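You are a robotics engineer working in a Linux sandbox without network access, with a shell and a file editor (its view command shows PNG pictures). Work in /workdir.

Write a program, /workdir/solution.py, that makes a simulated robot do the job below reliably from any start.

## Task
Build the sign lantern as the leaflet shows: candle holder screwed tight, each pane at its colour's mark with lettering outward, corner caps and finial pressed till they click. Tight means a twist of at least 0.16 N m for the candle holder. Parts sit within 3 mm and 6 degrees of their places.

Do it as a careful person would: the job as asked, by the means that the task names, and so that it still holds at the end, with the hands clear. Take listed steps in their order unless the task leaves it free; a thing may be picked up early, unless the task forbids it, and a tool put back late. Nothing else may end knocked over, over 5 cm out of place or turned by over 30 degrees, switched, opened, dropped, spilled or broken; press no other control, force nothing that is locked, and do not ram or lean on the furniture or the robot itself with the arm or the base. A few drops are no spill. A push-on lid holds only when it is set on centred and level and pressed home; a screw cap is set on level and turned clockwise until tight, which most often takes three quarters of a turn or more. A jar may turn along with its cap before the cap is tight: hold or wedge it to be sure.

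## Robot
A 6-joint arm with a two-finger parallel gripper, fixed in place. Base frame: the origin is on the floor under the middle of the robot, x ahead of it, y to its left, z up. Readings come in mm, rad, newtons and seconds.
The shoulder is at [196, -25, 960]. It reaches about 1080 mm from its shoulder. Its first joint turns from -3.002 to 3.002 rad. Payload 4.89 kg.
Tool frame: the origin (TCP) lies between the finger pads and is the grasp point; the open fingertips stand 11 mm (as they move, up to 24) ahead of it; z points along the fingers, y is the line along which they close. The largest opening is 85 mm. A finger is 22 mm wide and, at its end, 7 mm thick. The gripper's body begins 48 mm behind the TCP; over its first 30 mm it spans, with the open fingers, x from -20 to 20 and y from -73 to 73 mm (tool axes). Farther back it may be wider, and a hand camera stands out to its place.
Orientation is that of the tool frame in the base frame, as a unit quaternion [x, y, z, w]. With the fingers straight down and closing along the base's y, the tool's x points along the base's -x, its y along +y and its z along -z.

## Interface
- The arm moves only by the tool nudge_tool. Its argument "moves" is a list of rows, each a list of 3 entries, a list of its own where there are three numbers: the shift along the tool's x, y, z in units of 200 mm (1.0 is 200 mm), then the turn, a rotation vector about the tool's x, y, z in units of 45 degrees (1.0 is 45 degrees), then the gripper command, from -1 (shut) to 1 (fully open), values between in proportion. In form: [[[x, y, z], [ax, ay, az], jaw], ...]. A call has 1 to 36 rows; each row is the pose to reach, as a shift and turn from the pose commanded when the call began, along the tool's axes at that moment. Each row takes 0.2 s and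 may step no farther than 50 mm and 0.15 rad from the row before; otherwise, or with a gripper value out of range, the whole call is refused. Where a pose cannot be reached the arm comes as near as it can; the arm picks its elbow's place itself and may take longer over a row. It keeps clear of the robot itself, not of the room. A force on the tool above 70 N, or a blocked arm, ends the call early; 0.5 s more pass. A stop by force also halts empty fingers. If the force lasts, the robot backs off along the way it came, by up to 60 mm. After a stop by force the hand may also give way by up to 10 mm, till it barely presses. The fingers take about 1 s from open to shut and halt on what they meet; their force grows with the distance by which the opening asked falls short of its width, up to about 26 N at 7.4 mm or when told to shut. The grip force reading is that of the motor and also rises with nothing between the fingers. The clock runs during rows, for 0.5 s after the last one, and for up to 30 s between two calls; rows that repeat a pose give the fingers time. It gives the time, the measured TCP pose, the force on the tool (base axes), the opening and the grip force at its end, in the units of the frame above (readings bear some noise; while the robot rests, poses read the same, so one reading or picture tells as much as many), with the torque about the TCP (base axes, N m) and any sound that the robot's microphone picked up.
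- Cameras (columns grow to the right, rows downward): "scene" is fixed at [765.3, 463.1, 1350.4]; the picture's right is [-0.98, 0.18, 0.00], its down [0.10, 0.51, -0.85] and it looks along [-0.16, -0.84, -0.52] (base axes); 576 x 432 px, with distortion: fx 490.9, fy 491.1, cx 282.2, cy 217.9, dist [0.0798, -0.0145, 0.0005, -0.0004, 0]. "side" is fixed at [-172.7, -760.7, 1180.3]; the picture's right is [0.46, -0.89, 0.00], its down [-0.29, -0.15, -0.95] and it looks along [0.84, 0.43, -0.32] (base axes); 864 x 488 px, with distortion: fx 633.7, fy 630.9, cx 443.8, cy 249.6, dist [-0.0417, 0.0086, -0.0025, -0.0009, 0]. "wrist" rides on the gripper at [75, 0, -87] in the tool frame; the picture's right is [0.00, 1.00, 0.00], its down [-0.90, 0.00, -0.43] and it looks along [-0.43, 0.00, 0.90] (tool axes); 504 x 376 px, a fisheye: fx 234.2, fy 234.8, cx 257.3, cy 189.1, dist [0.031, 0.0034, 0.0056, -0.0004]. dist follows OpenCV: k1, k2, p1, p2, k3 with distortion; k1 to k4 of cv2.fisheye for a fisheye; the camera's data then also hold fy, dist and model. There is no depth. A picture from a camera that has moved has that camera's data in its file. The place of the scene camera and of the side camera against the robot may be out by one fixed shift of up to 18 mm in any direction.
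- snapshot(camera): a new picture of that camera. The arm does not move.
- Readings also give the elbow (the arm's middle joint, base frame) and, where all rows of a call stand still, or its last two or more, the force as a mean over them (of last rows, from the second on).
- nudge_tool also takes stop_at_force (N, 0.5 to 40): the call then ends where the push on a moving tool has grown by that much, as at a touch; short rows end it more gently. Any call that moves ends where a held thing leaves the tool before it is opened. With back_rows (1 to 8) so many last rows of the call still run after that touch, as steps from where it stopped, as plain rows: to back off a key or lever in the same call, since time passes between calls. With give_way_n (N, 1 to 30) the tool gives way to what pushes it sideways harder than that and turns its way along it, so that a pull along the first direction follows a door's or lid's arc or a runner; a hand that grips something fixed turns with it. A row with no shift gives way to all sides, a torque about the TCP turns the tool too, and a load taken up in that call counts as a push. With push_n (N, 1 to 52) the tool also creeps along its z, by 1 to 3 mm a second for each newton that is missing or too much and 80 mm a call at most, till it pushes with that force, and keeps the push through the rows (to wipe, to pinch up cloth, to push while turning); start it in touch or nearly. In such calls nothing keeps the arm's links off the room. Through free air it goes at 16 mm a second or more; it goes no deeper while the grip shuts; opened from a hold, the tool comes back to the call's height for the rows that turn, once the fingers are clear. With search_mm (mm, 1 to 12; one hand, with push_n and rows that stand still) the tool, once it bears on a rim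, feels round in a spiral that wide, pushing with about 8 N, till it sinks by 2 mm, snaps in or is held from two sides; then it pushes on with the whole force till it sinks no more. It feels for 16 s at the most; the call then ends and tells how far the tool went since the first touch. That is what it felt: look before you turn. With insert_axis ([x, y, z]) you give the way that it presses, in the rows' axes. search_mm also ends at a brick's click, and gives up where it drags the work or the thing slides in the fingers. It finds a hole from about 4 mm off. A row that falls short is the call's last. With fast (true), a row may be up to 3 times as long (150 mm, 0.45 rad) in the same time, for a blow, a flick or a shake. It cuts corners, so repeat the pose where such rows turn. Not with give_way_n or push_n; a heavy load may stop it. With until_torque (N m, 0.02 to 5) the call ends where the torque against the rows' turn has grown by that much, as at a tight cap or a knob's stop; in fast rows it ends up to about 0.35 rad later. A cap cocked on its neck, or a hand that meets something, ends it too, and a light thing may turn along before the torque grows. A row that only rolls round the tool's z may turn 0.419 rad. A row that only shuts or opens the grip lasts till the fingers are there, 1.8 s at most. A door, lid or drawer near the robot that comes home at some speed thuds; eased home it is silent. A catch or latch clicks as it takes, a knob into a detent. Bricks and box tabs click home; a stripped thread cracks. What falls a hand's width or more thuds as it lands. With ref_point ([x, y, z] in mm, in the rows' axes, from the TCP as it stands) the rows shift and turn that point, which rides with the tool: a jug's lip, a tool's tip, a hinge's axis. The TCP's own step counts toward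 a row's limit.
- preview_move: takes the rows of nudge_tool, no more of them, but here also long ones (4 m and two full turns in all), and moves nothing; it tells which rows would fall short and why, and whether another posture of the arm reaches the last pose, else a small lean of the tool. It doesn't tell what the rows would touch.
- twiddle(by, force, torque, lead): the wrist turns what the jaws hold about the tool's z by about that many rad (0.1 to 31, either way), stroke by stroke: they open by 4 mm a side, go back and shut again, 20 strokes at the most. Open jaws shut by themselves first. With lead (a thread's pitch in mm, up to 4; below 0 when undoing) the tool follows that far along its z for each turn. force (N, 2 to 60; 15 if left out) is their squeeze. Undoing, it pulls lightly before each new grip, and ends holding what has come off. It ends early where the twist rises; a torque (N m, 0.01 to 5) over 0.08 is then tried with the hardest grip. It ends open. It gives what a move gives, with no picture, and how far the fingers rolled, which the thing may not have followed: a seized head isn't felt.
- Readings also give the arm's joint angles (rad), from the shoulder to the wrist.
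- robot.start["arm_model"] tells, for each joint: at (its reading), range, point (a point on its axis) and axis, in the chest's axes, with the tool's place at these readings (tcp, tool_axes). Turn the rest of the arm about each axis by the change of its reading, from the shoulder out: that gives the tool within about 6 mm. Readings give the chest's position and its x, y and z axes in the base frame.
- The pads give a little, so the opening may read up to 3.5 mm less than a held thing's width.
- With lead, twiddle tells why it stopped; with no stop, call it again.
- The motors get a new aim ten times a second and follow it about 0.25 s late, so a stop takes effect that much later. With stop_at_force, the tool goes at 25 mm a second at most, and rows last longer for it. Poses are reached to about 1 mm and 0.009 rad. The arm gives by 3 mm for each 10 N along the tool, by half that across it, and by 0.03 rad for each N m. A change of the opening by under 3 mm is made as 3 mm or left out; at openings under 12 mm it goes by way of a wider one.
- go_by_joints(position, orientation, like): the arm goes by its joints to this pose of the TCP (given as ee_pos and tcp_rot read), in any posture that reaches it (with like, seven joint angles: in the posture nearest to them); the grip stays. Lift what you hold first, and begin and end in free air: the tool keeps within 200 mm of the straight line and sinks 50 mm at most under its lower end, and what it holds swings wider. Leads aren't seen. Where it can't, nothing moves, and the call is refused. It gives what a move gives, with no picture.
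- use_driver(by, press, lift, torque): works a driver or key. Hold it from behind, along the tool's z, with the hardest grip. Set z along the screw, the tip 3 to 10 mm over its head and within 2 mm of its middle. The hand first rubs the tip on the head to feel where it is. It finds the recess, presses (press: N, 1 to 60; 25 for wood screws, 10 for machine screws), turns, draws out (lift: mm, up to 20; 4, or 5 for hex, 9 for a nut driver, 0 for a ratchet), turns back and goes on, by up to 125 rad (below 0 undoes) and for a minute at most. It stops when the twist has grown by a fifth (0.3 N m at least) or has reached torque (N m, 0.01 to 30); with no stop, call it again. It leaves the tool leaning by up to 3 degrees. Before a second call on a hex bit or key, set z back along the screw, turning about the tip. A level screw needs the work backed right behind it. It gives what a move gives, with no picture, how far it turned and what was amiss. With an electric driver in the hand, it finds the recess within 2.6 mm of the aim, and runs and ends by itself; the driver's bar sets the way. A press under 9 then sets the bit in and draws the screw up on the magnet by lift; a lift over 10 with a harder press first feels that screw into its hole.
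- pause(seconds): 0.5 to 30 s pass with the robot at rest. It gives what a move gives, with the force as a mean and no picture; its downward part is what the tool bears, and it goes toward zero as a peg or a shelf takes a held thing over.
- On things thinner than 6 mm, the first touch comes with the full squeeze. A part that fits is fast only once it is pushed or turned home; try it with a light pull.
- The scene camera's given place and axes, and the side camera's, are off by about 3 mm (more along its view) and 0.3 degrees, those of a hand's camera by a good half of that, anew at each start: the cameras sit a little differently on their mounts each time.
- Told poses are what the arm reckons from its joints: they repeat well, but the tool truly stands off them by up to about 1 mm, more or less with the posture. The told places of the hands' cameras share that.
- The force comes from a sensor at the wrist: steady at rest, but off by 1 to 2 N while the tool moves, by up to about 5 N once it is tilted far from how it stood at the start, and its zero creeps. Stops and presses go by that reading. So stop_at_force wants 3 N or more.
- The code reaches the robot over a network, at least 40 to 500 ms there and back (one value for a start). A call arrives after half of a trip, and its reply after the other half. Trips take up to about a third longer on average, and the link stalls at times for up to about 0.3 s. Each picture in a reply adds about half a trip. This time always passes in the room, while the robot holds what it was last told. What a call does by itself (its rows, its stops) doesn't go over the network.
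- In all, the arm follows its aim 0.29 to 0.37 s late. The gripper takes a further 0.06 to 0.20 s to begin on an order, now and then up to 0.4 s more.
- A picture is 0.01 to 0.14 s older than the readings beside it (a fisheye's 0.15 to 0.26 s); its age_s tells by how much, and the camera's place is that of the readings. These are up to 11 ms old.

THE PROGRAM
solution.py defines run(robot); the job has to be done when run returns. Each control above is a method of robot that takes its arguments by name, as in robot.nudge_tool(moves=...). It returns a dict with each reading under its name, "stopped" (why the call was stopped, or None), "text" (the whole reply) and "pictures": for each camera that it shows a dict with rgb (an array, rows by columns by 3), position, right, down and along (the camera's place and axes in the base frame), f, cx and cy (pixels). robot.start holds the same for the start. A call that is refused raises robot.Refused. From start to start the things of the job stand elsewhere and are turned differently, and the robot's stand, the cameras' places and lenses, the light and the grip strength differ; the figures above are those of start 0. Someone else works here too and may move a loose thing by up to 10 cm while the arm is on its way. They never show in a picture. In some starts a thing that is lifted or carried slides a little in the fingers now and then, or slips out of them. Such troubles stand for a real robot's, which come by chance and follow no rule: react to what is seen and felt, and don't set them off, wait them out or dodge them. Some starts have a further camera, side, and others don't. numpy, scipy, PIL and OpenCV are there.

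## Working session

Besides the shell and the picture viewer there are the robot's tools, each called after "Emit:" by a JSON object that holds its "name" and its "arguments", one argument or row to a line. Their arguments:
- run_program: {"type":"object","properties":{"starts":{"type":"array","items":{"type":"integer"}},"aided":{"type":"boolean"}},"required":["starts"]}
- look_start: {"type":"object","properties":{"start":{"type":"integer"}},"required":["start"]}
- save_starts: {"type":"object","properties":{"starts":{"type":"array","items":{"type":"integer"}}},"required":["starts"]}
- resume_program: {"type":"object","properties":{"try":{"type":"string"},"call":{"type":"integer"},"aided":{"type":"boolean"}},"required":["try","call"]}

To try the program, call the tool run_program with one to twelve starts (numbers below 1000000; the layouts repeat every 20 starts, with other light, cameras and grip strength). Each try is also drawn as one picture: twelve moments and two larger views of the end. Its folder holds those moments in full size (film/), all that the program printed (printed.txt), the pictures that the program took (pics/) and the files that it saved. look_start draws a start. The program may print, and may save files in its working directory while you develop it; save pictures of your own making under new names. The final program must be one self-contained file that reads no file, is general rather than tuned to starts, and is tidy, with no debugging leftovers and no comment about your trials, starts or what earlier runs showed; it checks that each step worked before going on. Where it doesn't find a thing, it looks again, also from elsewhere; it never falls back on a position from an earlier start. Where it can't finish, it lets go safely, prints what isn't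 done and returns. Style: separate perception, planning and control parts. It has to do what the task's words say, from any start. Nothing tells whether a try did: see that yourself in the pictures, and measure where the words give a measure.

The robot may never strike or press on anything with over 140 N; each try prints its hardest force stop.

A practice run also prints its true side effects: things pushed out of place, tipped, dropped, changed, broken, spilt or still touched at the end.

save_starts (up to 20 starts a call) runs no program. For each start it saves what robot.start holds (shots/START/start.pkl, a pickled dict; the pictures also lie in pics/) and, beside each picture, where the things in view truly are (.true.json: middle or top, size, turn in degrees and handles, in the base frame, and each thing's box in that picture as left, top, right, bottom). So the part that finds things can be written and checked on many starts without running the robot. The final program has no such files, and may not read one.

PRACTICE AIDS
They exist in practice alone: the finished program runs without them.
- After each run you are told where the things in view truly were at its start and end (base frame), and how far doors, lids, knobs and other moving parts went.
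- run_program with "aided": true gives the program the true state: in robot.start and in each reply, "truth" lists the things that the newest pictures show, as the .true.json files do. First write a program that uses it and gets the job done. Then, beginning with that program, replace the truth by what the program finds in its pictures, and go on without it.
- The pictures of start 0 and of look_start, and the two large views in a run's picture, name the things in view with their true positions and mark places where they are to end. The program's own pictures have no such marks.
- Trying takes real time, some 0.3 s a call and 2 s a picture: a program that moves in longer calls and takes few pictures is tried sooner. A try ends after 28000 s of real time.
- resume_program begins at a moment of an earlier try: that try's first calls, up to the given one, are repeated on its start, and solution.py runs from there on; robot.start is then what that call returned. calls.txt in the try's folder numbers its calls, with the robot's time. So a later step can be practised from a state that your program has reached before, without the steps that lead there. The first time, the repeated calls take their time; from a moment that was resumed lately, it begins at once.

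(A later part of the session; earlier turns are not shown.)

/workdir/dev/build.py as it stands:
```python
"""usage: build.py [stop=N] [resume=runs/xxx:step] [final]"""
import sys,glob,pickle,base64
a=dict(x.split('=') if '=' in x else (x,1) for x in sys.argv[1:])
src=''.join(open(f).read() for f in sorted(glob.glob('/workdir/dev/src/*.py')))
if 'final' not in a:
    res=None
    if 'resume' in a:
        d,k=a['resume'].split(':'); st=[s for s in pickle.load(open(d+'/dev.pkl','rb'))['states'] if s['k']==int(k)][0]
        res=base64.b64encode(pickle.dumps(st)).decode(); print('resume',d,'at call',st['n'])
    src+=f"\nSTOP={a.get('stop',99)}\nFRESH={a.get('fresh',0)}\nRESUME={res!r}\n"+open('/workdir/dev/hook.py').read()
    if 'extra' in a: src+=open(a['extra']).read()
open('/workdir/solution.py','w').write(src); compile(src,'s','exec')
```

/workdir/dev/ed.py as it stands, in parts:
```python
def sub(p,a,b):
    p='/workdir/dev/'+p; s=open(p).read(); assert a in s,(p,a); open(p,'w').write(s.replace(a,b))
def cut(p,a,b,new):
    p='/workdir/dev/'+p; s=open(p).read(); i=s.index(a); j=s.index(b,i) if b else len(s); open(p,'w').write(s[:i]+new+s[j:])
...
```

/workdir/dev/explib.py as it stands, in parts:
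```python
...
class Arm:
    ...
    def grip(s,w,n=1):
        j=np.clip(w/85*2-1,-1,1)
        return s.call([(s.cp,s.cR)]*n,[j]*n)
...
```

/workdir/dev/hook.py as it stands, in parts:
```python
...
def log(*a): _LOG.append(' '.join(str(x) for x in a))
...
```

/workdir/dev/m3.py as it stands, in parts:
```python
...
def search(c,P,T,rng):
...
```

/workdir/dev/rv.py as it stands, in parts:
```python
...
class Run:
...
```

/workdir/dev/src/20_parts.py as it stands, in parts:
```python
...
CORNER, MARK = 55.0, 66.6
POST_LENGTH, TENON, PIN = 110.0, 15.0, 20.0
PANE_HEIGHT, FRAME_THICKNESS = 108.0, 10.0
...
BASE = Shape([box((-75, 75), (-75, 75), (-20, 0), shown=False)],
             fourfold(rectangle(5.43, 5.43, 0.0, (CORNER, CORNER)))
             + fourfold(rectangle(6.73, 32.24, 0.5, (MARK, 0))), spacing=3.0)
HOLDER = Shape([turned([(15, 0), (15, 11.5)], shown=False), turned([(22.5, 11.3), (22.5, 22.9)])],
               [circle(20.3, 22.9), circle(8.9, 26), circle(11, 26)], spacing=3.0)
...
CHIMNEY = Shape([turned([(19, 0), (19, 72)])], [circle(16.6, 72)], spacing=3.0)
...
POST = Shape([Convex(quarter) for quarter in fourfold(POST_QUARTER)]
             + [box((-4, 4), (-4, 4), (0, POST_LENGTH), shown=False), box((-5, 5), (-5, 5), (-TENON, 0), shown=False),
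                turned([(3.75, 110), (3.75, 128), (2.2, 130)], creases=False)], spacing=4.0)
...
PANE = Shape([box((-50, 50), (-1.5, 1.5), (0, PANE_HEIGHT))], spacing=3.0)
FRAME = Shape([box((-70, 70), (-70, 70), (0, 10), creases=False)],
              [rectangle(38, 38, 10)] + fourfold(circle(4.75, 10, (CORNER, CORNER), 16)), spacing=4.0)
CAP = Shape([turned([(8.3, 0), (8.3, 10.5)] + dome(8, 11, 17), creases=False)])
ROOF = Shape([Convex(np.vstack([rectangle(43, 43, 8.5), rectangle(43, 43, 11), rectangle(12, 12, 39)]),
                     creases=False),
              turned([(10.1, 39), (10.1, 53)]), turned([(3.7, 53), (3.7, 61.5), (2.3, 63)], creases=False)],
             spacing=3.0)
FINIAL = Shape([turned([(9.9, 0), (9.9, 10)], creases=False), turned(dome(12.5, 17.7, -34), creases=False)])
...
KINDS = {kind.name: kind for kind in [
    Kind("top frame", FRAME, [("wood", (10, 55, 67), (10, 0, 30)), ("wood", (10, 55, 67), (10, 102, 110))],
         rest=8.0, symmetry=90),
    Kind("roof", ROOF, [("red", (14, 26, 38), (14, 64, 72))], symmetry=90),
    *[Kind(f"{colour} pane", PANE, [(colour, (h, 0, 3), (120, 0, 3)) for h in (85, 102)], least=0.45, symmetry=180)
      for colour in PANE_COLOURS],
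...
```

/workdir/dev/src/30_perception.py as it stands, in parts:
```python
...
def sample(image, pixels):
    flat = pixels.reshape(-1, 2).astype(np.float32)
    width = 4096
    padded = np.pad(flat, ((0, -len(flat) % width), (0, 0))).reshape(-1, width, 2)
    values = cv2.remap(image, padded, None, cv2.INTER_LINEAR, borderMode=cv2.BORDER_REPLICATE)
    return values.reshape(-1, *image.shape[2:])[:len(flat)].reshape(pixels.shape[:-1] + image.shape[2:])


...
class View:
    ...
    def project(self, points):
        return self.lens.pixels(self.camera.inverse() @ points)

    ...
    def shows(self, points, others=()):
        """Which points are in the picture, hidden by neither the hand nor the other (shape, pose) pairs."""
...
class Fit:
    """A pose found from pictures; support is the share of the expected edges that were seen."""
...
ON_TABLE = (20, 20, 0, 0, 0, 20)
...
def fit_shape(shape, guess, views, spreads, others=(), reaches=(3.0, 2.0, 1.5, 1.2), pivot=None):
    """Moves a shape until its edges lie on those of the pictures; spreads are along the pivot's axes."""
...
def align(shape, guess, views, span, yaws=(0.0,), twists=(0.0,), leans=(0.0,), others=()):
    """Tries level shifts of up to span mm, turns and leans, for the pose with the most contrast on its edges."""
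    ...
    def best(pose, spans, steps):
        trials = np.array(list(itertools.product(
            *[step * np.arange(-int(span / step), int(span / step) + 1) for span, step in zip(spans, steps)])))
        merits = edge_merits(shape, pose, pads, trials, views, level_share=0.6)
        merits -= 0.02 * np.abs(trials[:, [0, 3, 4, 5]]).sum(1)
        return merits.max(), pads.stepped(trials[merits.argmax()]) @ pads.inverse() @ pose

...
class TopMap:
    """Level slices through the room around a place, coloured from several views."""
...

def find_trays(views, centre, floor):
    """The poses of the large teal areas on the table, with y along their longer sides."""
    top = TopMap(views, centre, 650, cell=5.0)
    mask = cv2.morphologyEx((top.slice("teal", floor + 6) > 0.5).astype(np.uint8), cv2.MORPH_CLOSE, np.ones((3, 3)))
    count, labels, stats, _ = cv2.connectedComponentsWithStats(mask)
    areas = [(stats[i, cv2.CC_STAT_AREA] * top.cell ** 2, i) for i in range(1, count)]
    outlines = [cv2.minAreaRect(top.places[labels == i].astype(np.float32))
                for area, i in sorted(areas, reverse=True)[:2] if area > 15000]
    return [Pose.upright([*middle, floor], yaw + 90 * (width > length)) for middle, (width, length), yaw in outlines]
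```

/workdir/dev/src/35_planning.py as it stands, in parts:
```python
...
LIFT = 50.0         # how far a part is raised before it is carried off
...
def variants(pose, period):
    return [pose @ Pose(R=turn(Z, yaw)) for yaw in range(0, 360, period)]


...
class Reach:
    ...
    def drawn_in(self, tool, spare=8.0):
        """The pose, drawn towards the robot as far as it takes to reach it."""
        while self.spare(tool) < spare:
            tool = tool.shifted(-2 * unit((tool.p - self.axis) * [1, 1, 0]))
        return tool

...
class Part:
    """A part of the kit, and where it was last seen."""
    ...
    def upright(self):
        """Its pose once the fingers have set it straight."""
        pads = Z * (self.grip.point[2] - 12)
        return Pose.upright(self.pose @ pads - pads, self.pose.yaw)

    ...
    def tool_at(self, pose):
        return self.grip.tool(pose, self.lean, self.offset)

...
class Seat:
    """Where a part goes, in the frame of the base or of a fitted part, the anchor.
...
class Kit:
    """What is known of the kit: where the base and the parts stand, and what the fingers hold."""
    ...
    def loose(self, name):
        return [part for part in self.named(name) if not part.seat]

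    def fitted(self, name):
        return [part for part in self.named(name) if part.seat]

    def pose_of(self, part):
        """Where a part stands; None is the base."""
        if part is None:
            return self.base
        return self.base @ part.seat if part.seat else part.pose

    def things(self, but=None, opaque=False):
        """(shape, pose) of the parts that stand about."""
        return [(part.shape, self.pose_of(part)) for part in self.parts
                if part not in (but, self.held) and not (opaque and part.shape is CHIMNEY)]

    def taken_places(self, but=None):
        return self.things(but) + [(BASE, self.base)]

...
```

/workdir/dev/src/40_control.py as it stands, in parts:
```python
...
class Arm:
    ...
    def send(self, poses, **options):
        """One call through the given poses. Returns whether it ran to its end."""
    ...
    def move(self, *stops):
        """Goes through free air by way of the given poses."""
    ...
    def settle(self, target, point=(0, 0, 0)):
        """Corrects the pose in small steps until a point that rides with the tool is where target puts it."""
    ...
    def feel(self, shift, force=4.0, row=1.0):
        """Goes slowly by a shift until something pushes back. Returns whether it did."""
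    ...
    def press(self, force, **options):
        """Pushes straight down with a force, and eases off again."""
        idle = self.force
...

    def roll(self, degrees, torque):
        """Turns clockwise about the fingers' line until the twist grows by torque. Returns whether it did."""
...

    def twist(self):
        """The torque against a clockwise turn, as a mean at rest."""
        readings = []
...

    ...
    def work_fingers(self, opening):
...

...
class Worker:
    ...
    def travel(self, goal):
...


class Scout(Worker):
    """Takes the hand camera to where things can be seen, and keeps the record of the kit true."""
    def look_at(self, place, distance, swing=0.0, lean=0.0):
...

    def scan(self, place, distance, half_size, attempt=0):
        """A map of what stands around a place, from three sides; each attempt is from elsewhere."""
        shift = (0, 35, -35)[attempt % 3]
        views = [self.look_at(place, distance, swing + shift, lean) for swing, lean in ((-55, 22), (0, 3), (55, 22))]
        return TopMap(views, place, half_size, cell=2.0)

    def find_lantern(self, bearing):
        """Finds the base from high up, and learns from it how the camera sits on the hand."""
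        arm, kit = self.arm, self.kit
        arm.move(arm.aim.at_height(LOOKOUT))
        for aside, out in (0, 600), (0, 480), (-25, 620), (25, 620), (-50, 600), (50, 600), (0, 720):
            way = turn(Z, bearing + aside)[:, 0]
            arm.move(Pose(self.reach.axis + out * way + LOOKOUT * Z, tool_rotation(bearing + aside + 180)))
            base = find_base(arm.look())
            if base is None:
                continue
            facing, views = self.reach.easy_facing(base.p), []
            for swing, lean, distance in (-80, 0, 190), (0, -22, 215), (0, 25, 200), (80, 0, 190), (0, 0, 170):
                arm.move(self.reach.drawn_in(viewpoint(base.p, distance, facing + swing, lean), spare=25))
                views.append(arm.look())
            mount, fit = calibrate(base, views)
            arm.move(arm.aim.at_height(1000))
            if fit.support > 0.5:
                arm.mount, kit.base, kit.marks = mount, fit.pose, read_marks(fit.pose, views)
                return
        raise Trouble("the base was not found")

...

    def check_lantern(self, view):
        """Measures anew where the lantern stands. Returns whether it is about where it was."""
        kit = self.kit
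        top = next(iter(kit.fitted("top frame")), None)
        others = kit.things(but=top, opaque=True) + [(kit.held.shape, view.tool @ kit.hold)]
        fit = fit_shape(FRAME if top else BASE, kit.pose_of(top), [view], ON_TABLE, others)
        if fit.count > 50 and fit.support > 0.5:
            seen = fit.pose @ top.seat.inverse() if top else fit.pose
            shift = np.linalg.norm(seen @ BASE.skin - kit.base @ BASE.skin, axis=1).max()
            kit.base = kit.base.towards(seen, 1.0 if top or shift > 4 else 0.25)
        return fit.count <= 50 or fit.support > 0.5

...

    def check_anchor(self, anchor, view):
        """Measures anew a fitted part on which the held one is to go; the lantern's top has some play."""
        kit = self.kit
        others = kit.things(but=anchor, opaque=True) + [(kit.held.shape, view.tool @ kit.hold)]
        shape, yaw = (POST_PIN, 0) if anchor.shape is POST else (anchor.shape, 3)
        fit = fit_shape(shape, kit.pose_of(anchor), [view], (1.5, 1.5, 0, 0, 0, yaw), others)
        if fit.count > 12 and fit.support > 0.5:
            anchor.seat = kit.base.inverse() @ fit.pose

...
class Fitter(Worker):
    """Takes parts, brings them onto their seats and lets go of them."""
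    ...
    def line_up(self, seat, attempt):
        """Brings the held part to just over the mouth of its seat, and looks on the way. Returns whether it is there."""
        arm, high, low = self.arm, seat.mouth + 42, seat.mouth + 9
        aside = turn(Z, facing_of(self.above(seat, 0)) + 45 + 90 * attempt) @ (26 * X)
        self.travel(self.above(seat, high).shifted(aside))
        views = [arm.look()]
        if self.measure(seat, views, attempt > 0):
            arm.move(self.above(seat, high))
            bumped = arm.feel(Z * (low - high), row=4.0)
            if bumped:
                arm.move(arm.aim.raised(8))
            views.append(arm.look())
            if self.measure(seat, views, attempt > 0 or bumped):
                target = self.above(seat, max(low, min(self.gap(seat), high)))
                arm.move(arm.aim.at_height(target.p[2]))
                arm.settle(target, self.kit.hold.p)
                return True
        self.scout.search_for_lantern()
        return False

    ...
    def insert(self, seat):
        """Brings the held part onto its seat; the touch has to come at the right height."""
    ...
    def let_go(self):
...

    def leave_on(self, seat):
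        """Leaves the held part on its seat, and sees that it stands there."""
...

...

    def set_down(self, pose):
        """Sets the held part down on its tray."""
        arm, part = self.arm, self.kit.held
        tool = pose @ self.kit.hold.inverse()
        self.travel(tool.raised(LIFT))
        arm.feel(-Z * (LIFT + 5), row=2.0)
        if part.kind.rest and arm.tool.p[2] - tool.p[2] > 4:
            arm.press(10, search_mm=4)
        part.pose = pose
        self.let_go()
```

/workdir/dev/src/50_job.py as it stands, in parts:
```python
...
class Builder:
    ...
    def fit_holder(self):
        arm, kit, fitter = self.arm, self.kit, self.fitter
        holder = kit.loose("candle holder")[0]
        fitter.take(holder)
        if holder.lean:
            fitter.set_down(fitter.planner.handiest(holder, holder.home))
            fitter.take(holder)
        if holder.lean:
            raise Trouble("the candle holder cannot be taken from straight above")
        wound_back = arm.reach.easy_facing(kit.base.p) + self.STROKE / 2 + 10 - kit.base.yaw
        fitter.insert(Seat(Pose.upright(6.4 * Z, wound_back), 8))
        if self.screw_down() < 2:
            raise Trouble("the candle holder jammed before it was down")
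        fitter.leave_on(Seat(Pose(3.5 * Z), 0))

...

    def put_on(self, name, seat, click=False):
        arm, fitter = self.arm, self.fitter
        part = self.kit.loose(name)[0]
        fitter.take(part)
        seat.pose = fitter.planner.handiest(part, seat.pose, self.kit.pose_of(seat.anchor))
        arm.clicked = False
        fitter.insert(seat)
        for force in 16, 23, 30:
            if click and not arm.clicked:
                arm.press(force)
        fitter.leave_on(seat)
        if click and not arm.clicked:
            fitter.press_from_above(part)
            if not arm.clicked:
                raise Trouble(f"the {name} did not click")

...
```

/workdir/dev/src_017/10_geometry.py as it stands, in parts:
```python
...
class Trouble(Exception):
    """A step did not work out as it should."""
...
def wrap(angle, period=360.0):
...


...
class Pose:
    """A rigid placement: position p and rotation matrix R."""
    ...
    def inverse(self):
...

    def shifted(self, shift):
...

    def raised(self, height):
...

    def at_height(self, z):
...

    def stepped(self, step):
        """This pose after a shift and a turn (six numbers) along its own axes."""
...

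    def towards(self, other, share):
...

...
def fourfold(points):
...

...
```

View /workdir/tmp/a.png

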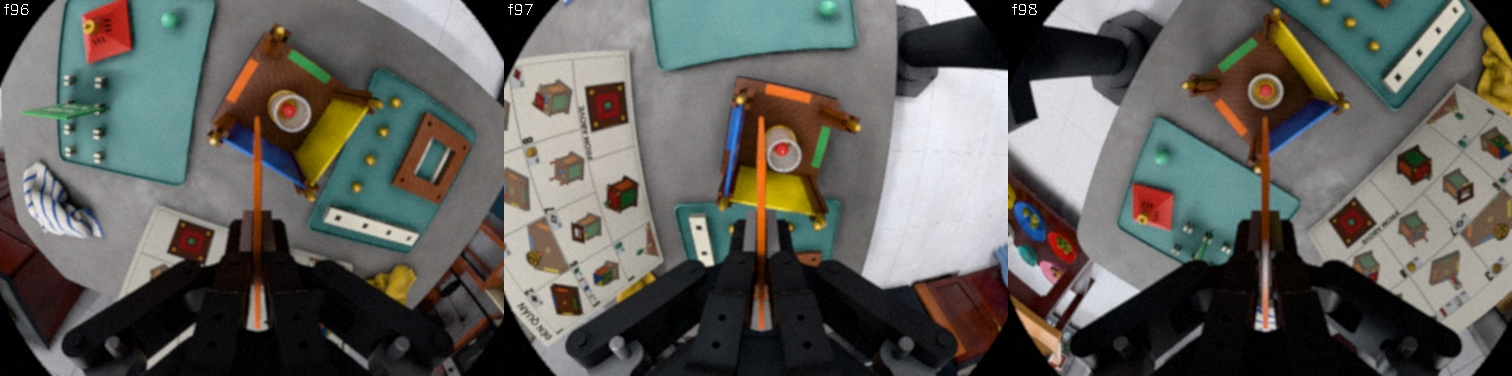

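```bash
cd /workdir; cat dev/ed.py; cp -r dev/src dev/src_021; cat > tmp/e.py <<'EOF'
import sys; sys.path.insert(0,'/workdir/dev')
from ed import *
sub(P,'''def find_trays(views''','''def find_by_colours(pose, patches, views, span=112):
    """The pose, shifted by up to span mm and turned, at which its (colour, points) patches show best."""
    steps = np.arange(-span, span + 1, 4.0)
    shifts = np.stack(np.meshgrid(steps, steps, [0]), -1).reshape(-1, 1, 3)
    found = []
    for guess in variants(pose, 4):
        if abs(wrap(guess.yaw - pose.yaw)) < 50:
            scores = sum(sample(view.colour(colour), view.project(guess @ points + shifts)).mean(1)
                         for view in views for colour, points in patches)
            found.append((scores.max(), guess.shifted(shifts[scores.argmax(), 0])))
    return max(found, key=lambda item: item[0])[1]


def find_trays(views''')
sub(P,'''    for guess in variants(pose, 4):
        if abs(wrap(guess.yaw - pose.yaw)) < 50:
            scores = sum(sample(view.colour(colour), view.project(guess @ points + shifts)).mean(1)
                         for view in views for colour, points in patches)
            found.append((scores.max(), guess.shifted(shifts[scores.argmax(), 0])))
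''','''    for yaw in range(-48, 49, 4):
        guess = Pose.upright(pose.p, pose.yaw + yaw)
        scores = sum(sample(view.colour(colour), view.project(guess @ points + shifts)).mean(1)
                     for view in views for colour, points in patches)
        found.append((scores.max(), guess.shifted(shifts[scores.argmax(), 0])))
''')
sub(L,'''    def taken_places(self''','''    def patches(self):
        """(colour, points) on the lantern as it is so far: the top frame, and each side's pane or else its mark."""
        pane = np.array([[CORNER, y, z] for y in (-42, 0, 42) for z in (8, 54, 100)])
        mark = np.array([[MARK, y, 0.5] for y in (-28, -10, 10, 28)])
        rim = np.vstack(fourfold(np.array([[x, y, POST_LENGTH + FRAME_THICKNESS] for x in (48, 66) for y in (-40, 40)])))
        return [("wood", rim) for _ in self.fitted("top frame")] + [
            (colour, fourfold(pane if self.fitted(f"{colour} pane") else mark)[side])
            for colour, side in self.marks.items()]

    def taken_places(self''')
cut(C,'    def check_lantern(self, view):','    def check_anchor(','''    def fit_lantern(self, views, span=0.0):
        """The pose of the base as the pictures show it, by the top frame once that is on."""
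        kit = self.kit
        top = next(iter(kit.fitted("top frame")), None)
        shape, pose = FRAME if top else BASE, kit.pose_of(top)
        others = kit.things(but=top, opaque=True) + [(kit.held.shape, view.tool @ kit.hold) for view in views]
        if span:
            pose = align(shape, pose, views, span, yaws=(-6, -3, 0, 3, 6), twists=(-1, 0, 1), others=others)
        fit = fit_shape(shape, pose, views, ON_TABLE, others)
        return Fit(fit.pose @ top.seat.inverse(), fit.support, fit.count) if top else fit

    def check_lantern(self, view):
        """Measures anew where the lantern stands. Returns whether it is about where it was."""
        kit, fit = self.kit, self.fit_lantern([view])
        if fit.count > 50 and fit.support > 0.5:
            shift = np.linalg.norm(fit.pose @ BASE.skin - kit.base @ BASE.skin, axis=1).max()
            kit.base = kit.base.towards(fit.pose, 1.0 if kit.fitted("top frame") or shift > 4 else 0.25)
        return fit.count <= 50 or fit.support > 0.5

    def search_for_lantern(self, attempt):
        """Looks for the lantern around the place where it was."""
        kit, before = self.kit, self.kit.base
        views = self.look_around(before.p, 330, attempt)
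        kit.base = find_by_colours(before, kit.patches(), views)
        fit = self.fit_lantern(views, span=10.0)
        kit.base = fit.pose if fit.support > 0.5 else before

''')
cut(C,'    def scan(self, place','    def find_lantern(','''    def look_around(self, place, distance, attempt):
        """Pictures of a place from three sides; each attempt is from elsewhere."""
        shift = (0, 35, -35)[attempt % 3]
        return [self.look_at(place, distance, swing + shift, lean) for swing, lean in ((-55, 22), (0, 3), (55, 22))]

    def scan(self, place, distance, half_size, attempt):
        """A map of what stands around a place."""
        return TopMap(self.look_around(place, distance, attempt), place, half_size, cell=2.0)

''')
sub(C,'self.scout.search_for_lantern()','self.scout.search_for_lantern(attempt)')
cut(C,'    def set_down(self, pose):','        part.pose = pose\n        self.let_go()','''    def set_down(self, pose):
        """Sets the held part down on its tray; a post or a pane has to find its way into its rack."""
        arm, part = self.arm, self.kit.held
        tool = pose @ self.kit.hold.inverse()
        self.travel(tool.raised(LIFT))
        arm.settle(tool.raised(LIFT), self.kit.hold.p)
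        arm.feel(-Z * (LIFT + 5), row=2.0)
        if part.shape in (POST, PANE) and arm.tool.p[2] - tool.p[2] > 4:
            arm.press(10, search_mm=4)
''')
EOF
python tmp/e.py; cat > dev/x_base.py <<'EOF'
import random
_rng = random.Random(5)
_take = Fitter.take; _dropped = set()
def _t(self, part, seat_for=None):
    first = id(part) not in _dropped; _dropped.add(id(part)); n = len(self.kit.fitted(part.kind.name))
    _take(self, part, seat_for)
    if first and (part.kind.name in ('green pane', 'yellow pane') or (part.shape is POST and n == 2)):
        log('NOTE staged put back'); self.set_down(part.upright); _take(self, part, seat_for)
    if first and (part.shape in (HOLDER, CHIMNEY, FRAME, ROOF, FINIAL) or part.kind.name in ('orange pane', 'green pane') or (part.shape in (POST, CAP) and n == 3)):
        a = _rng.uniform(0, 6.3); d = _rng.uniform(20, 60); true = self.kit.base
        self.kit.base = true.stepped([d * np.cos(a), d * np.sin(a), 0, 0, 0, _rng.uniform(-25, 25)])
        self.arm.move(self.arm.reach.drawn_in(self.arm.aim.at_height(1090)))
        self.scout.search_for_lantern(_rng.randrange(3)); e = true.inverse() @ self.kit.base
        log(f'NOTE staged base {part.kind.name} by {d:.0f}: error {e.p[:2]} {e.yaw:.1f}')
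        if np.linalg.norm(e.p) > 5: self.kit.base = true
Fitter.take = _t
EOF
python dev/build.py extra=dev/x_base.py; tail -22 dev/src/40_control.py
```

```text
def sub(p,a,b):
    p='/workdir/dev/'+p; s=open(p).read(); assert a in s,(p,a); open(p,'w').write(s.replace(a,b))
def cut(p,a,b,new):
    p='/workdir/dev/'+p; s=open(p).read(); i=s.index(a); j=s.index(b,i) if b else len(s); open(p,'w').write(s[:i]+new+s[j:])
G,K,P,L,C,J='src/10_geometry.py','src/20_parts.py','src/30_perception.py','src/35_planning.py','src/40_control.py','src/50_job.py'
        """Presses with shut fingers on the top of a fitted part until it clicks."""
        arm = self.arm
        top = self.kit.pose_of(part).p + Z * (part.shape.height + fingertip_lead(0))
        arm.work_fingers(0)
        self.travel(Pose(top + 10 * Z, tool_rotation(self.reach.easy_facing(top))))
        arm.feel(-15 * Z)
        for force in 24, 32, 40:
            if not arm.clicked:
                arm.press(force)
        arm.move(arm.aim.raised(30))

    def set_down(self, pose):
        """Sets the held part down on its tray; a post or a pane has to find its way into its rack."""
        arm, part = self.arm, self.kit.held
        tool = pose @ self.kit.hold.inverse()
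        self.travel(tool.raised(LIFT))
        arm.settle(tool.raised(LIFT), self.kit.hold.p)
        arm.feel(-Z * (LIFT + 5), row=2.0)
        if part.shape in (POST, PANE) and arm.tool.p[2] - tool.p[2] > 4:
            arm.press(10, search_mm=4)
        part.pose = pose
        self.let_go()
```

Emit:
{"name": "run_program", "arguments": {
  "starts": [48,49,57]
}}

```text
start 48: the program ran to its end; ended at 1281 s after 591 calls; force stops 0; side effects: none; picture: runs/022_start48/film.png
truly, at the start (base frame, mm): sign lantern base middle [601.0, -427.0, 751.0], turned -142.0 degrees; sign candle middle [416.0, -493.0, 759.0], turned -135.0 degrees; glass chimney middle [520.0, -597.0, 770.0], turned -135.0 degrees; lantern post middle [884.0, -236.0, 807.0], turned -135.0 degrees; lantern post middle [840.0, -280.0, 807.0], turned -135.0 degrees; lantern post middle [796.0, -324.0, 807.0], turned -135.0 degrees; lantern post middle [753.0, -367.0, 807.0], turned -135.0 degrees; green lantern pane middle [371.0, -650.0, 788.0], turned -135.0 degrees; orange lantern pane middle [431.0, -711.0, 788.0], turned -135.0 degrees; blue lantern pane middle [340.0, -620.0, 788.0], turned -135.0 degrees; yellow lantern pane middle [401.0, -681.0, 788.0], turned -135.0 degrees; lantern top frame middle [735.0, -155.0, 747.0], turned -135.0 degrees; lantern roof middle [282.0, -562.0, 765.0], turned -135.0 degrees; candle holder middle [463.0, -541.0, 747.0], turned -135.0 degrees; corner cap middle [603.0, -207.0, 743.0], turned -135.0 degrees; corner cap middle [640.0, -244.0, 743.0], turned -135.0 degrees
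truly, at the end (base frame, mm): sign lantern base middle [600.0, -427.0, 751.0], turned -142.0 degrees; sign candle middle [601.0, -427.0, 800.0], turned -112.0 degrees; glass chimney middle [600.0, -427.0, 811.0], turned -133.0 degrees; lantern post middle [610.0, -350.0, 816.0], turned 129.0 degrees; lantern post middle [524.0, -418.0, 816.0], turned -145.0 degrees; lantern post middle [592.0, -504.0, 816.0], turned 128.0 degrees; lantern post middle [678.0, -436.0, 816.0], turned 128.0 degrees; green lantern pane middle [568.0, -384.0, 812.0], turned -142.0 degrees; orange lantern pane middle [558.0, -461.0, 812.0], turned -52.0 degrees; blue lantern pane middle [635.0, -470.0, 812.0], turned 39.0 degrees; yellow lantern pane middle [644.0, -393.0, 812.0], turned 129.0 degrees; lantern top frame middle [601.0, -427.0, 873.0], turned 128.0 degrees; lantern roof middle [601.0, -427.0, 903.0], turned -141.0 degrees; candle holder middle [600.0, -427.0, 774.0], turned 50.0 degrees; corner cap middle [591.0, -504.0, 888.0], turned -142.0 degrees; corner cap middle [610.0, -350.0, 888.0], turned -143.0 degrees
The lantern is built.

start 49: the program ran to its end; ended at 1299 s after 584 calls; force stops 0; side effects: none; picture: runs/022_start49/film.png
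truly, at the start (base frame, mm): sign lantern base middle [648.0, -272.0, 751.0], turned -149.0 degrees; sign candle middle [510.0, -396.0, 759.0], turned -130.0 degrees; glass chimney middle [622.0, -491.0, 770.0], turned -130.0 degrees; lantern post middle [998.0, -132.0, 807.0], turned -135.0 degrees; lantern post middle [953.0, -176.0, 807.0], turned -135.0 degrees; lantern post middle [909.0, -219.0, 807.0], turned -135.0 degrees; lantern post middle [865.0, -263.0, 807.0], turned -135.0 degrees; green lantern pane middle [478.0, -556.0, 788.0], turned -130.0 degrees; orange lantern pane middle [544.0, -611.0, 788.0], turned -130.0 degrees; blue lantern pane middle [445.0, -528.0, 788.0], turned -130.0 degrees; yellow lantern pane middle [511.0, -584.0, 788.0], turned -130.0 degrees; lantern top frame middle [850.0, -51.0, 747.0], turned -135.0 degrees; lantern roof middle [402.0, -452.0, 765.0], turned -22.0 degrees; candle holder middle [561.0, -439.0, 747.0], turned -130.0 degrees; corner cap middle [717.0, -101.0, 743.0], turned -135.0 degrees; corner cap middle [754.0, -138.0, 743.0], turned -135.0 degrees
truly, at the end (base frame, mm): sign lantern base middle [648.0, -273.0, 751.0], turned -149.0 degrees; sign candle middle [648.0, -272.0, 800.0], turned -114.0 degrees; glass chimney middle [648.0, -272.0, 811.0], turned -108.0 degrees; lantern post middle [667.0, -197.0, 816.0], turned -148.0 degrees; lantern post middle [573.0, -254.0, 816.0], turned -150.0 degrees; lantern post middle [630.0, -348.0, 816.0], turned 121.0 degrees; lantern post middle [724.0, -291.0, 816.0], turned 121.0 degrees; green lantern pane middle [620.0, -225.0, 812.0], turned -149.0 degrees; orange lantern pane middle [601.0, -301.0, 812.0], turned -58.0 degrees; blue lantern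 pane middle [677.0, -320.0, 812.0], turned 31.0 degrees; yellow lantern pane middle [696.0, -244.0, 812.0], turned 121.0 degrees; lantern top frame middle [648.0, -273.0, 873.0], turned 121.0 degrees; lantern roof middle [647.0, -273.0, 902.0], turned -59.0 degrees; candle holder middle [648.0, -273.0, 774.0], turned -20.0 degrees; corner cap middle [630.0, -348.0, 888.0], turned -134.0 degrees; corner cap middle [573.0, -254.0, 888.0], turned -149.0 degrees
The lantern is built.

start 57: the program ran to its end; ended at 1258 s after 607 calls; force stops 0; side effects: none; picture: runs/022_start57/film.png
truly, at the start (base frame, mm): sign lantern base middle [527.0, -296.0, 751.0], turned -130.0 degrees; sign candle middle [349.0, -392.0, 759.0], turned -128.0 degrees; glass chimney middle [465.0, -483.0, 770.0], turned -128.0 degrees; lantern post middle [854.0, -129.0, 807.0], turned -138.0 degrees; lantern post middle [807.0, -171.0, 807.0], turned -138.0 degrees; lantern post middle [761.0, -212.0, 807.0], turned -138.0 degrees; lantern post middle [715.0, -253.0, 807.0], turned -138.0 degrees; green lantern pane middle [323.0, -553.0, 788.0], turned -128.0 degrees; orange lantern pane middle [391.0, -606.0, 788.0], turned -128.0 degrees; blue lantern pane middle [289.0, -527.0, 788.0], turned -128.0 degrees; yellow lantern pane middle [357.0, -580.0, 788.0], turned -128.0 degrees; lantern top frame middle [710.0, -41.0, 747.0], turned -138.0 degrees; lantern roof middle [225.0, -477.0, 765.0], turned -128.0 degrees; candle holder middle [402.0, -433.0, 747.0], turned -128.0 degrees; corner cap middle [575.0, -85.0, 743.0], turned -138.0 degrees; corner cap middle [609.0, -124.0, 743.0], turned -138.0 degrees
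truly, at the end (base frame, mm): sign lantern base middle [527.0, -296.0, 751.0], turned -130.0 degrees; sign candle middle [527.0, -296.0, 800.0], turned -93.0 degrees; glass chimney middle [526.0, -296.0, 811.0], turned -106.0 degrees; lantern post middle [605.0, -290.0, 816.0], turned 140.0 degrees; lantern post middle [449.0, -302.0, 816.0], turned -131.0 degrees; lantern post middle [533.0, -373.0, 816.0], turned 139.0 degrees; lantern post middle [521.0, -218.0, 816.0], turned -130.0 degrees; green lantern pane middle [485.0, -260.0, 812.0], turned -130.0 degrees; orange lantern pane middle [491.0, -338.0, 812.0], turned -40.0 degrees; blue lantern pane middle [569.0, -332.0, 812.0], turned 49.0 degrees; yellow lantern pane middle [563.0, -254.0, 812.0], turned 140.0 degrees; lantern top frame middle [527.0, -296.0, 873.0], turned 139.0 degrees; lantern roof middle [526.0, -296.0, 902.0], turned -131.0 degrees; candle holder middle [527.0, -296.0, 774.0], turned 170.0 degrees; corner cap middle [605.0, -290.0, 888.0], turned -134.0 degrees; corner cap middle [521.0, -218.0, 888.0], turned -149.0 degrees
The lantern is built.
```

```bash
cd /workdir; grep -h "NOTE" runs/022_start*/log.txt | cut -c1-120; grep -h "set_down" runs/022_start*/log.txt | cut -c1-200 | head -20
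```

```text
NOTE staged base candle holder by 50: error [0.1 0.6] -0.1
NOTE staged base chimney by 41: error [-0.2  0.2] 0.1
NOTE staged put back
NOTE staged base post by 56: error [-0.9  0.2] 0.1
NOTE staged put back
NOTE staged base orange pane by 35: error [0.3 0.4] 0.1
NOTE staged put back
NOTE staged base green pane by 29: error [ 0.1 -0.7] -0.1
NOTE staged base top frame by 52: error [27.8 43.8] -18.1
NOTE staged base corner cap by 25: error [-0.8 -0.3] 0.2
NOTE staged base roof by 29: error [-0.3 -0.1] -0.0
NOTE staged base finial by 58: error [-14.6  56.6] 2.0
NOTE staged base candle holder by 50: error [ 0.2 -0.3] 0.0
NOTE staged base chimney by 41: error [ 0.2 -0.2] 0.0
NOTE staged put back
NOTE staged base post by 56: error [0.  0.3] -0.1
NOTE staged put back
NOTE staged base orange pane by 35: error [ 0.3 -0.6] 0.1
NOTE staged put back
NOTE staged base green pane by 29: error [ 0.4 -0.3] -0.3
NOTE staged base top frame by 52: error [27.8 43.8] -18.1
NOTE staged base corner cap by 25: error [-0.2  0. ] 0.1
NOTE staged base roof by 29: error [0.1 9.6] -0.2
NOTE staged base finial by 58: error [-14.6  56.6] 2.0
NOTE staged base candle holder by 50: error [ 0.  -0.5] 0.0
NOTE staged base chimney by 41: error [-0.2 -0.3] -0.0
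NOTE staged put back
NOTE staged base post by 56: error [-1. -0.] -0.0
NOTE staged put back
NOTE staged base orange pane by 35: error [-0.  0.] 0.2
NOTE staged put back
NOTE found green pane [ 323.7 -550.4  733. ] yaw 51.9 tilt 1.9
NOTE staged base top frame by 29: error [-0.1 -0.2] -0.4
NOTE staged base corner cap by 52: error [27.8 43.8] -18.1
NOTE staged base roof by 25: error [-23.8   8.4] 23.6
NOTE staged base finial by 29: error [ 0.3 -0. ] 0.0
#209 set_down.feel n=28 {'stop_at_force': 4.0} t=461.5 p=[884.1, -235.8, 837.5] r=225.1/0.2,0.2 F=[-0.1, -0.5, -0.3] T=[0.03, -0.03, 0.01] w=18.0/36.7 stopped in row 28: force
#270 set_down.feel n=28 {'stop_at_force': 4.0} t=593.4 p=[400.0, -680.0, 847.7] r=225.5/0.3,-0.0 F=[-0.6, 0.1, 0.5] T=[0.0, -0.07, 0.03] w=2.8/32.2 stopped in row 18: force
#271 set_down.press n=4 {'push_n': 10, 'insert_axis': [0.0, -0.0, 1.0], 'search_mm': 4} t=599.7 p=[402.3, -680.7, 827.8] r=225.0/-0.1,0.2 F=[-0.4, 0.8, 0.8] T=[-0.06, -0.09, 0.0] w=2.8/31.7 mean force
#272 set_down.press n=2  t=600.9 p=[402.4, -680.7, 827.8] r=225.0/-0.1,0.2 F=[-0.9, 0.1, 0.2] T=[-0.03, -0.11, 0.01] w=2.8/31.8 
#376 set_down.feel n=28 {'stop_at_force': 4.0} t=832.1 p=[371.1, -649.7, 828.6] r=45.4/0.0,-0.4 F=[0.0, -0.4, 0.3] T=[0.06, -0.02, 0.0] w=2.8/31.6 stopped in row 28: force
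#205 set_down.feel n=28 {'stop_at_force': 4.0} t=464.9 p=[998.5, -133.6, 840.5] r=134.7/9.6,-9.8 F=[-0.1, -0.2, 0.8] T=[0.11, -0.09, 0.02] w=18.0/38.4 stopped in row 28: force
#272 set_down.feel n=28 {'stop_at_force': 4.0} t=608.7 p=[509.6, -583.7, 848.4] r=229.7/0.0,0.3 F=[0.4, -0.5, 1.0] T=[0.09, 0.07, 0.02] w=2.9/32.2 stopped in row 18: force
#273 set_down.press n=4 {'push_n': 10, 'insert_axis': [0.0, -0.0, 1.0], 'search_mm': 4} t=614.5 p=[511.4, -585.4, 828.3] r=229.7/-0.0,0.4 F=[0.7, -0.3, 2.0] T=[0.07, 0.09, 0.0] w=2.9/33.2 mean force: 
#274 set_down.press n=2  t=615.8 p=[511.5, -585.4, 828.3] r=229.7/-0.2,0.4 F=[0.4, -0.3, 1.1] T=[0.05, 0.07, 0.0] w=2.9/33.3 
#370 set_down.feel n=28 {'stop_at_force': 4.0} t=837.1 p=[476.1, -555.6, 872.1] r=230.1/0.0,-0.1 F=[0.3, -1.0, 0.8] T=[0.14, 0.0, 0.0] w=2.9/33.2 stopped in row 6: force
#371 set_down.press n=4 {'push_n': 10, 'insert_axis': [-0.0, -0.0, 1.0], 'search_mm': 4} t=842.9 p=[478.8, -554.4, 852.0] r=230.1/-0.0,-0.3 F=[0.2, -0.6, 1.4] T=[0.1, 0.03, 0.02] w=2.9/33.5 mean force
#372 set_down.press n=2  t=844.1 p=[478.8, -554.4, 852.0] r=230.1/-0.0,-0.3 F=[-0.1, -0.7, 0.5] T=[0.14, 0.04, 0.02] w=2.9/33.0 
#213 set_down.feel n=28 {'stop_at_force': 4.0} t=459.5 p=[715.0, -253.1, 837.6] r=131.8/-0.1,0.3 F=[-0.3, -0.9, 0.1] T=[0.11, -0.01, 0.03] w=18.0/26.0 stopped in row 28: force
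#279 set_down.feel n=28 {'stop_at_force': 4.0} t=589.5 p=[357.2, -578.0, 848.7] r=232.2/0.2,0.2 F=[-0.7, -0.8, -0.8] T=[0.12, -0.11, 0.02] w=2.7/20.9 stopped in row 18: force
#280 set_down.press n=4 {'push_n': 10, 'insert_axis': [-0.0, -0.0, 1.0], 'search_mm': 4} t=595.7 p=[358.9, -579.7, 828.4] r=232.1/-0.3,0.4 F=[0.3, -1.3, -0.3] T=[0.16, 0.01, 0.01] w=2.7/20.9 mean forc
#281 set_down.press n=2  t=596.8 p=[358.9, -579.7, 828.4] r=232.1/-0.3,0.4 F=[-0.5, -1.2, -0.4] T=[0.17, -0.07, 0.01] w=2.7/21.4 
#381 set_down.feel n=28 {'stop_at_force': 4.0} t=810.8 p=[321.8, -550.4, 847.3] r=51.7/-0.0,0.1 F=[-1.3, -2.1, -1.9] T=[0.3, -0.16, 0.01] w=2.7/21.7 stopped in row 17: force
#382 set_down.press n=4 {'push_n': 10, 'insert_axis': [-0.0, -0.0, 1.0], 'search_mm': 4} t=816.4 p=[323.7, -550.8, 827.4] r=51.8/-0.3,0.4 F=[-0.4, -0.8, -1.3] T=[0.08, -0.07, 0.01] w=2.7/20.8 mean for
#383 set_down.press n=2  t=817.5 p=[323.7, -550.9, 827.4] r=51.8/-0.3,0.4 F=[-0.6, -0.8, -1.7] T=[0.1, -0.08, 0.01] w=2.7/21.3 
```

```bash
cd /workdir; cat dev/dv.py | head -30; cat > dev/t9.py <<'EOF'
import sys; sys.path.insert(0,'/workdir/dev')
from rv import *
import re
for d in sorted(glob.glob('/workdir/runs/022_*')):
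    r=Run(d); step=0; looks=[]
    for l in open(d+'/log.txt'):
        if l.startswith('===='): step=int(l.split()[1])
        m=re.search(r'LOOK (\d+)',l)
        if m: looks.append(int(m[1]))
        if 'staged base' in l and step>=11:
            st=r.states[step-1]; kit=Kit(); kit.base=Pose(*st['base']); kit.marks=st['marks']
            for n,p,s,more in st['parts']:
                kit.parts.append(Part(KINDS[n],Pose(*p))); kit.parts[-1].seat=s and Pose(*s)
            views=[r[k] for k in looks[-3:]]
            g=find_by_colours(kit.base.stepped([30,-22,0,0,0,10]),kit.patches(),views); e=kit.base.inverse()@g
            print(d[-2:],step,looks[-3:],e.p[:2].round(1),round(e.yaw,1),l[17:].strip())
EOF
python dev/t9.py
```

```text
"""dev helpers: load the sources, make Views from pickles, draw overlays"""
import glob,pickle,os
import numpy as np
np.set_printoptions(suppress=True,precision=2,linewidth=180)
for f in sorted(glob.glob('/workdir/dev/src/*.py')): exec(compile(open(f).read(),f,'exec'))
def oldview(f,mount=CAMERA_IN_TOOL,D=np.array([1.0,.28,.1])):
    d=pickle.load(open(f,'rb')); pic=d['pictures']['wrist']
    return View(pic,(told_camera_pose(pic)@CAMERA_IN_TOOL.inverse()).shifted(-D),mount,d['grip_width'])
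def overlay(view,items,size=380,label='',pad=8,others=()):
    trs=[EdgeTrace(view,s,p,others) for s,p in items]
    px=np.vstack([t.pixels for t in trs])
    if not len(px): px=np.array([[150,100],[350,300.]])
    lo,hi=px.min(0)-pad,px.max(0)+pad; c=(lo+hi)/2; s=size/max(hi-lo)
    M=np.array([[s,0,size/2-c[0]*s],[0,s,size/2-c[1]*s]])
    im=cv2.warpAffine(view.image[...,::-1],M,(size,size),flags=cv2.INTER_CUBIC)
    im=(255*(np.clip(im,0,255)/255)**.75).astype(np.uint8)
    for p in px: cv2.circle(im,tuple(int(round(v*4)) for v in (M@[*p,1])),4,(255,0,255),-1,cv2.LINE_AA,2)
    cv2.putText(im,label,(3,14),0,.45,(0,0,0),3); cv2.putText(im,label,(3,14),0,.45,(255,255,255),1); return im
def sheet(ims,cols,out='tmp/a.png'):
    ims=list(ims)
    while len(ims)%cols: ims.append(ims[0]*0)
    cv2.imwrite(out,np.vstack([np.hstack(ims[r:r+cols]) for r in range(0,len(ims),cols)]))
def ps(p): return f'{p.p} yaw {p.yaw:.2f} tilt {p.tilt:.2f}'
48 11 [103, 104, 105] [1.8 0.3] 2.0 green pane by 29: error [ 0.1 -0.7] -0.1
48 12 [112, 113, 114] [  8.7 -10.3] -18.0 top frame by 52: error [27.8 43.8] -18.1
48 16 [139, 140, 141] [1.9 0.5] 2.0 corner cap by 25: error [-0.8 -0.3] 0.2
48 17 [148, 149, 150] [7.6 1.2] -2.0 roof by 29: error [-0.3 -0.1] -0.0
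48 18 [157, 158, 159] [-16.8  15.6] -2.0 finial by 58: error [-14.6  56.6] 2.0
49 11 [103, 104, 105] [1.4 0.2] 2.0 green pane by 29: error [ 0.4 -0.3] -0.3
49 12 [112, 113, 114] [-14.4   5. ] 22.0 top frame by 52: error [27.8 43.8] -18.1
49 16 [139, 140, 141] [-13.9  -9.6] 14.0 corner cap by 25: error [-0.2  0. ] 0.1
49 17 [148, 149, 150] [-2.7 16.6] -2.0 roof by 29: error [0.1 9.6] -0.2
49 18 [157, 158, 159] [-6.3 -4.8] 18.0 finial by 58: error [-14.6  56.6] 2.0
57 12 [116, 117, 118] [0.6 0.3] 2.0 top frame by 29: error [-0.1 -0.2] -0.4
57 16 [143, 144, 145] [-11.2  -4.5] -14.0 corner cap by 52: error [27.8 43.8] -18.1
57 17 [152, 153, 154] [-11.2  -4.7] -14.0 roof by 25: error [-23.8   8.4] 23.6
57 18 [161, 162, 163] [0.5 0.1] -2.0 finial by 29: error [ 0.3 -0. ] 0.0
```

```bash
cd /workdir; cat > dev/t9.py <<'EOF'
import sys; sys.path.insert(0,'/workdir/dev')
from rv import *
import re
def patches(kit):
    pane = np.array([[CORNER+s, y, z] for s in (-2.5,2.5) for y in (-42,-14, 14, 42) for z in (8, 38,68, 100)])
    mark = np.array([[MARK, y, 0.5] for y in range(-28,29,4)])
    rim = np.vstack(fourfold(np.array([[x, y, 121.] for x in (46, 67) for y in (-42,0, 42)])))
    return [("wood", rim) for _ in kit.fitted("top frame")] + [
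        (colour, fourfold(pane if kit.fitted(f"{colour} pane") else mark)[side]) for colour, side in kit.marks.items()]
def fbc(pose, patches, views, others, span):
    steps = np.arange(-span, span + 1, 4.0)
    shifts = np.stack(np.meshgrid(steps, steps, [0]), -1).reshape(-1, 1, 3)
    seen=[(view,colour,points[view.shows(pose@points,others)]) for view in views for colour,points in patches]
    found = []
    for yaw in range(-48, 49, 4):
        guess = Pose.upright(pose.p, pose.yaw + yaw)
        scores = sum(sample(view.colour(colour), view.project(guess @ points + shifts)).sum(1) for view,colour,points in seen if len(points))
        found.append((scores.max(), guess.shifted(shifts[scores.argmax(), 0])))
    return max(found, key=lambda item: item[0])[1]
for d in sorted(glob.glob('/workdir/runs/022_*')):
    r=Run(d); step=0; looks=[]
    for l in open(d+'/log.txt'):
        if l.startswith('===='): step=int(l.split()[1])
        m=re.search(r'LOOK (\d+)',l)
        if m: looks.append(int(m[1]))
        if 'staged base' in l:
            st=r.states[step-1]; kit=Kit(); true=Pose(*st['base']); kit.marks=st['marks']
            for n,p,s,more in st['parts']:
                kit.parts.append(Part(KINDS[n],Pose(*p))); kit.parts[-1].seat=s and Pose(*s)
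            views=[r[k] for k in looks[-3:]]; kit.base=true.stepped([50,-42,0,0,0,20]); o=[]; t=time.time()
            for span in 112,24,12:
                kit.base=fbc(kit.base,patches(kit),views,kit.things(opaque=True),span); e=true.inverse()@kit.base; o.append((round(np.linalg.norm(e.p)),round(e.yaw)))
            print(d[-2:],step,o,round(time.time()-t,1),end=' | ')
    print()
EOF
python dev/t9.py
```

```text
48 1 [(3, 0), (3, 0), (3, 0)] 1.0 | 48 3 [(3, 0), (3, 0), (3, 0)] 1.1 | 48 7 [(3, 0), (3, 0), (3, 0)] 1.0 | 48 10 [(2, 0), (2, 0), (2, 0)] 1.1 | 48 11 [(2, 0), (2, 0), (2, 0)] 1.0 | 48 12 [(14, -8), (12, 4), (15, -12)] 0.9 | 48 16 [(11, -8), (7, 0), (6, 4)] 0.7 | 48 17 [(2, -4), (2, -4), (2, -4)] 0.6 | 48 18 [(9, -8), (2, 0), (3, 0)] 0.6 | 
49 1 [(2, 0), (2, 0), (2, 0)] 1.1 | 49 3 [(2, 0), (2, 0), (2, 0)] 1.1 | 49 7 [(2, 0), (2, 0), (2, 0)] 1.0 | 49 10 [(5, 0), (2, 0), (2, 0)] 1.1 | 49 11 [(2, 0), (4, 0), (4, 0)] 1.1 | 49 12 [(7, -8), (6, 4), (6, 0)] 1.0 | 49 16 [(5, -4), (5, 20), (11, -12)] 0.6 | 49 17 [(11, 0), (5, -4), (6, -20)] 0.6 | 49 18 [(10, -12), (5, 0), (10, -12)] 0.6 | 
57 1 [(1, 0), (1, 0), (1, 0)] 1.2 | 57 3 [(1, 0), (1, 0), (1, 0)] 1.1 | 57 7 [(1, 0), (1, 0), (1, 0)] 1.1 | 57 10 [(3, 0), (3, 0), (3, 0)] 1.1 | 57 12 [(9, 0), (17, 0), (17, 0)] 1.1 | 57 16 [(12, -12), (4, 0), (12, -12)] 0.6 | 57 17 [(12, -12), (8, -12), (7, 0)] 0.6 | 57 18 [(1, -4), (5, 0), (5, 0)] 0.6 | 
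```

```bash
cd /workdir; cat > dev/t9.py <<'EOF'
import sys; sys.path.insert(0,'/workdir/dev')
from rv import *
import re
for d in sorted(glob.glob('/workdir/runs/022_*')):
    r=Run(d); step=0; looks=[]
    for l in open(d+'/log.txt'):
        if l.startswith('===='): step=int(l.split()[1])
        m=re.search(r'LOOK (\d+)',l)
        if m: looks.append(int(m[1]))
        if 'staged base' in l:
            st=r.states[step-1]; kit=Kit(); true=Pose(*st['base']); kit.marks=st['marks']
            for n,p,s,more in st['parts']:
                kit.parts.append(Part(KINDS[n],Pose(*p))); kit.parts[-1].seat=s and Pose(*s)
            name=l[17:].split(' by ')[0]; kit.held=kit.loose(name)[0]; kit.hold=kit.held.tool_at(Pose()).inverse()
            views=[r[k] for k in looks[-3:]]; kit.base=true.stepped([50,-42,0,0,0,20]); t=time.time()
            class A: reach=None
            sc=Scout(A,kit); sc.look_around=lambda *a: views; fl=sc.fit_lantern; fits=[]
            sc.fit_lantern=lambda *a,**k: fits.append(fl(*a,**k)) or fits[-1]
            sc.search_for_lantern(0); e=true.inverse()@fits[-1].pose
            print(d[-2:],step,round(np.linalg.norm(e.p),1),round(e.yaw,1),'%.2f/%d'%(fits[-1].support,fits[-1].count),round(time.time()-t,1),end=' | ')
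    print()
EOF
cat > tmp/e.py <<'EOF'
import sys; sys.path.insert(0,'/workdir/dev')
from ed import *
sub(C,'yaws=(-6, -3, 0, 3, 6), twists=(-1, 0, 1), others=others)','yaws=range(-24, 25, 4), twists=(-1.3, 0, 1.3), others=others)')
sub(C,'''        fit = self.fit_lantern(views, span=10.0)
        kit.base = fit.pose if''','''        kit.base = self.fit_lantern(views, span=20.0).pose
        fit = self.fit_lantern(views)
        kit.base = fit.pose if''')
EOF
python tmp/e.py; python dev/t9.py
```

```text
48 1 0.6 -0.1 0.88/727 1.0 | 48 3 0.3 0.1 0.84/682 1.0 | 48 7 0.9 0.1 0.85/498 1.0 | 48 10 0.5 0.1 0.82/314 1.1 | 48 11 0.7 -0.1 0.91/238 1.1 | 48 12 0.8 -0.2 0.98/101 1.1 | 48 16 0.8 0.2 0.81/541 1.7 | 48 17 0.3 -0.1 0.72/233 1.5 | 48 18 1.0 0.0 0.76/289 1.5 | 
49 1 0.3 0.0 0.82/740 1.0 | 49 3 0.3 0.0 0.88/649 0.9 | 49 7 0.3 -0.0 0.78/499 1.0 | 49 10 0.7 0.1 0.82/282 1.0 | 49 11 0.5 -0.3 0.89/273 1.1 | 49 12 0.6 0.2 0.88/150 1.1 | 49 16 0.2 0.2 0.85/549 1.6 | 49 17 0.2 -0.1 0.81/254 1.5 | 49 18 0.7 -0.0 0.77/327 1.6 | 
57 1 0.5 0.0 0.83/736 1.0 | 57 3 0.4 -0.0 0.80/715 1.0 | 57 7 0.9 -0.0 0.79/486 1.0 | 57 10 0.1 0.2 0.85/332 1.1 | 57 12 0.2 -0.3 0.99/110 1.1 | 57 16 0.5 -0.1 0.76/601 1.7 | 57 17 1.1 -0.3 0.60/157 1.5 | 57 18 0.3 0.1 0.78/343 1.5 | 
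```

Emit:
{"name": "save_starts", "arguments": {
  "starts": [900001,900022,900143,911114,923455,934566,945677,956788,967899,999990]
}}

```text
shots/900001: start.pkl, pics/000_scene.true.json, pics/000_wrist.true.json, pics/000_side.true.json
shots/900022: start.pkl, pics/000_scene.true.json, pics/000_wrist.true.json, pics/000_side.true.json
shots/900143: start.pkl, pics/000_scene.true.json, pics/000_wrist.true.json, pics/000_side.true.json
shots/911114: start.pkl, pics/000_scene.true.json, pics/000_wrist.true.json, pics/000_side.true.json
shots/923455: start.pkl, pics/000_scene.true.json, pics/000_wrist.true.json, pics/000_side.true.json
shots/934566: start.pkl, pics/000_scene.true.json, pics/000_wrist.true.json, pics/000_side.true.json
shots/945677: start.pkl, pics/000_scene.true.json, pics/000_wrist.true.json, pics/000_side.true.json
shots/956788: start.pkl, pics/000_scene.true.json, pics/000_wrist.true.json, pics/000_side.true.json
shots/967899: start.pkl, pics/000_scene.true.json, pics/000_wrist.true.json, pics/000_side.true.json
shots/999990: start.pkl, pics/000_scene.true.json, pics/000_wrist.true.json, pics/000_side.true.json
```

```bash
cd /workdir; cat > tmp/e.py <<'EOF'
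import sys; sys.path.insert(0,'/workdir/dev')
from ed import *
cut(J,'        if self.screw_down() < 2:','    def put_on(','''        tight = self.screw_down()
        fitter.leave_on(Seat(Pose(3.5 * Z), 0))
        if not tight:
            raise Trouble("the candle holder is not screwed down tight")

    def screw_down(self):
        """Turns the holder clockwise, stroke by stroke. Returns whether it got tight, and did not just jam at once."""
        arm = self.arm
        start, slack = arm.aim, arm.twist()
        for stroke in range(10):
            arm.move(arm.aim.raised(-3.5))
            if arm.roll(self.STROKE, torque=0.14):
                for _ in range(12):
                    arm.send([arm.aim.stepped([0, 0, 0, 0, 0, 3])])
                    if arm.twist() - slack > self.TIGHT:
                        return stroke > 0
            else:
                arm.move(arm.aim.raised(2.8))
            arm.work_fingers(self.kit.held.grip.opening)
            arm.move(Pose(arm.aim.p, start.R))
            arm.work_fingers(0)
        return False

''')
EOF
python tmp/e.py
```

```text
(no output)
```

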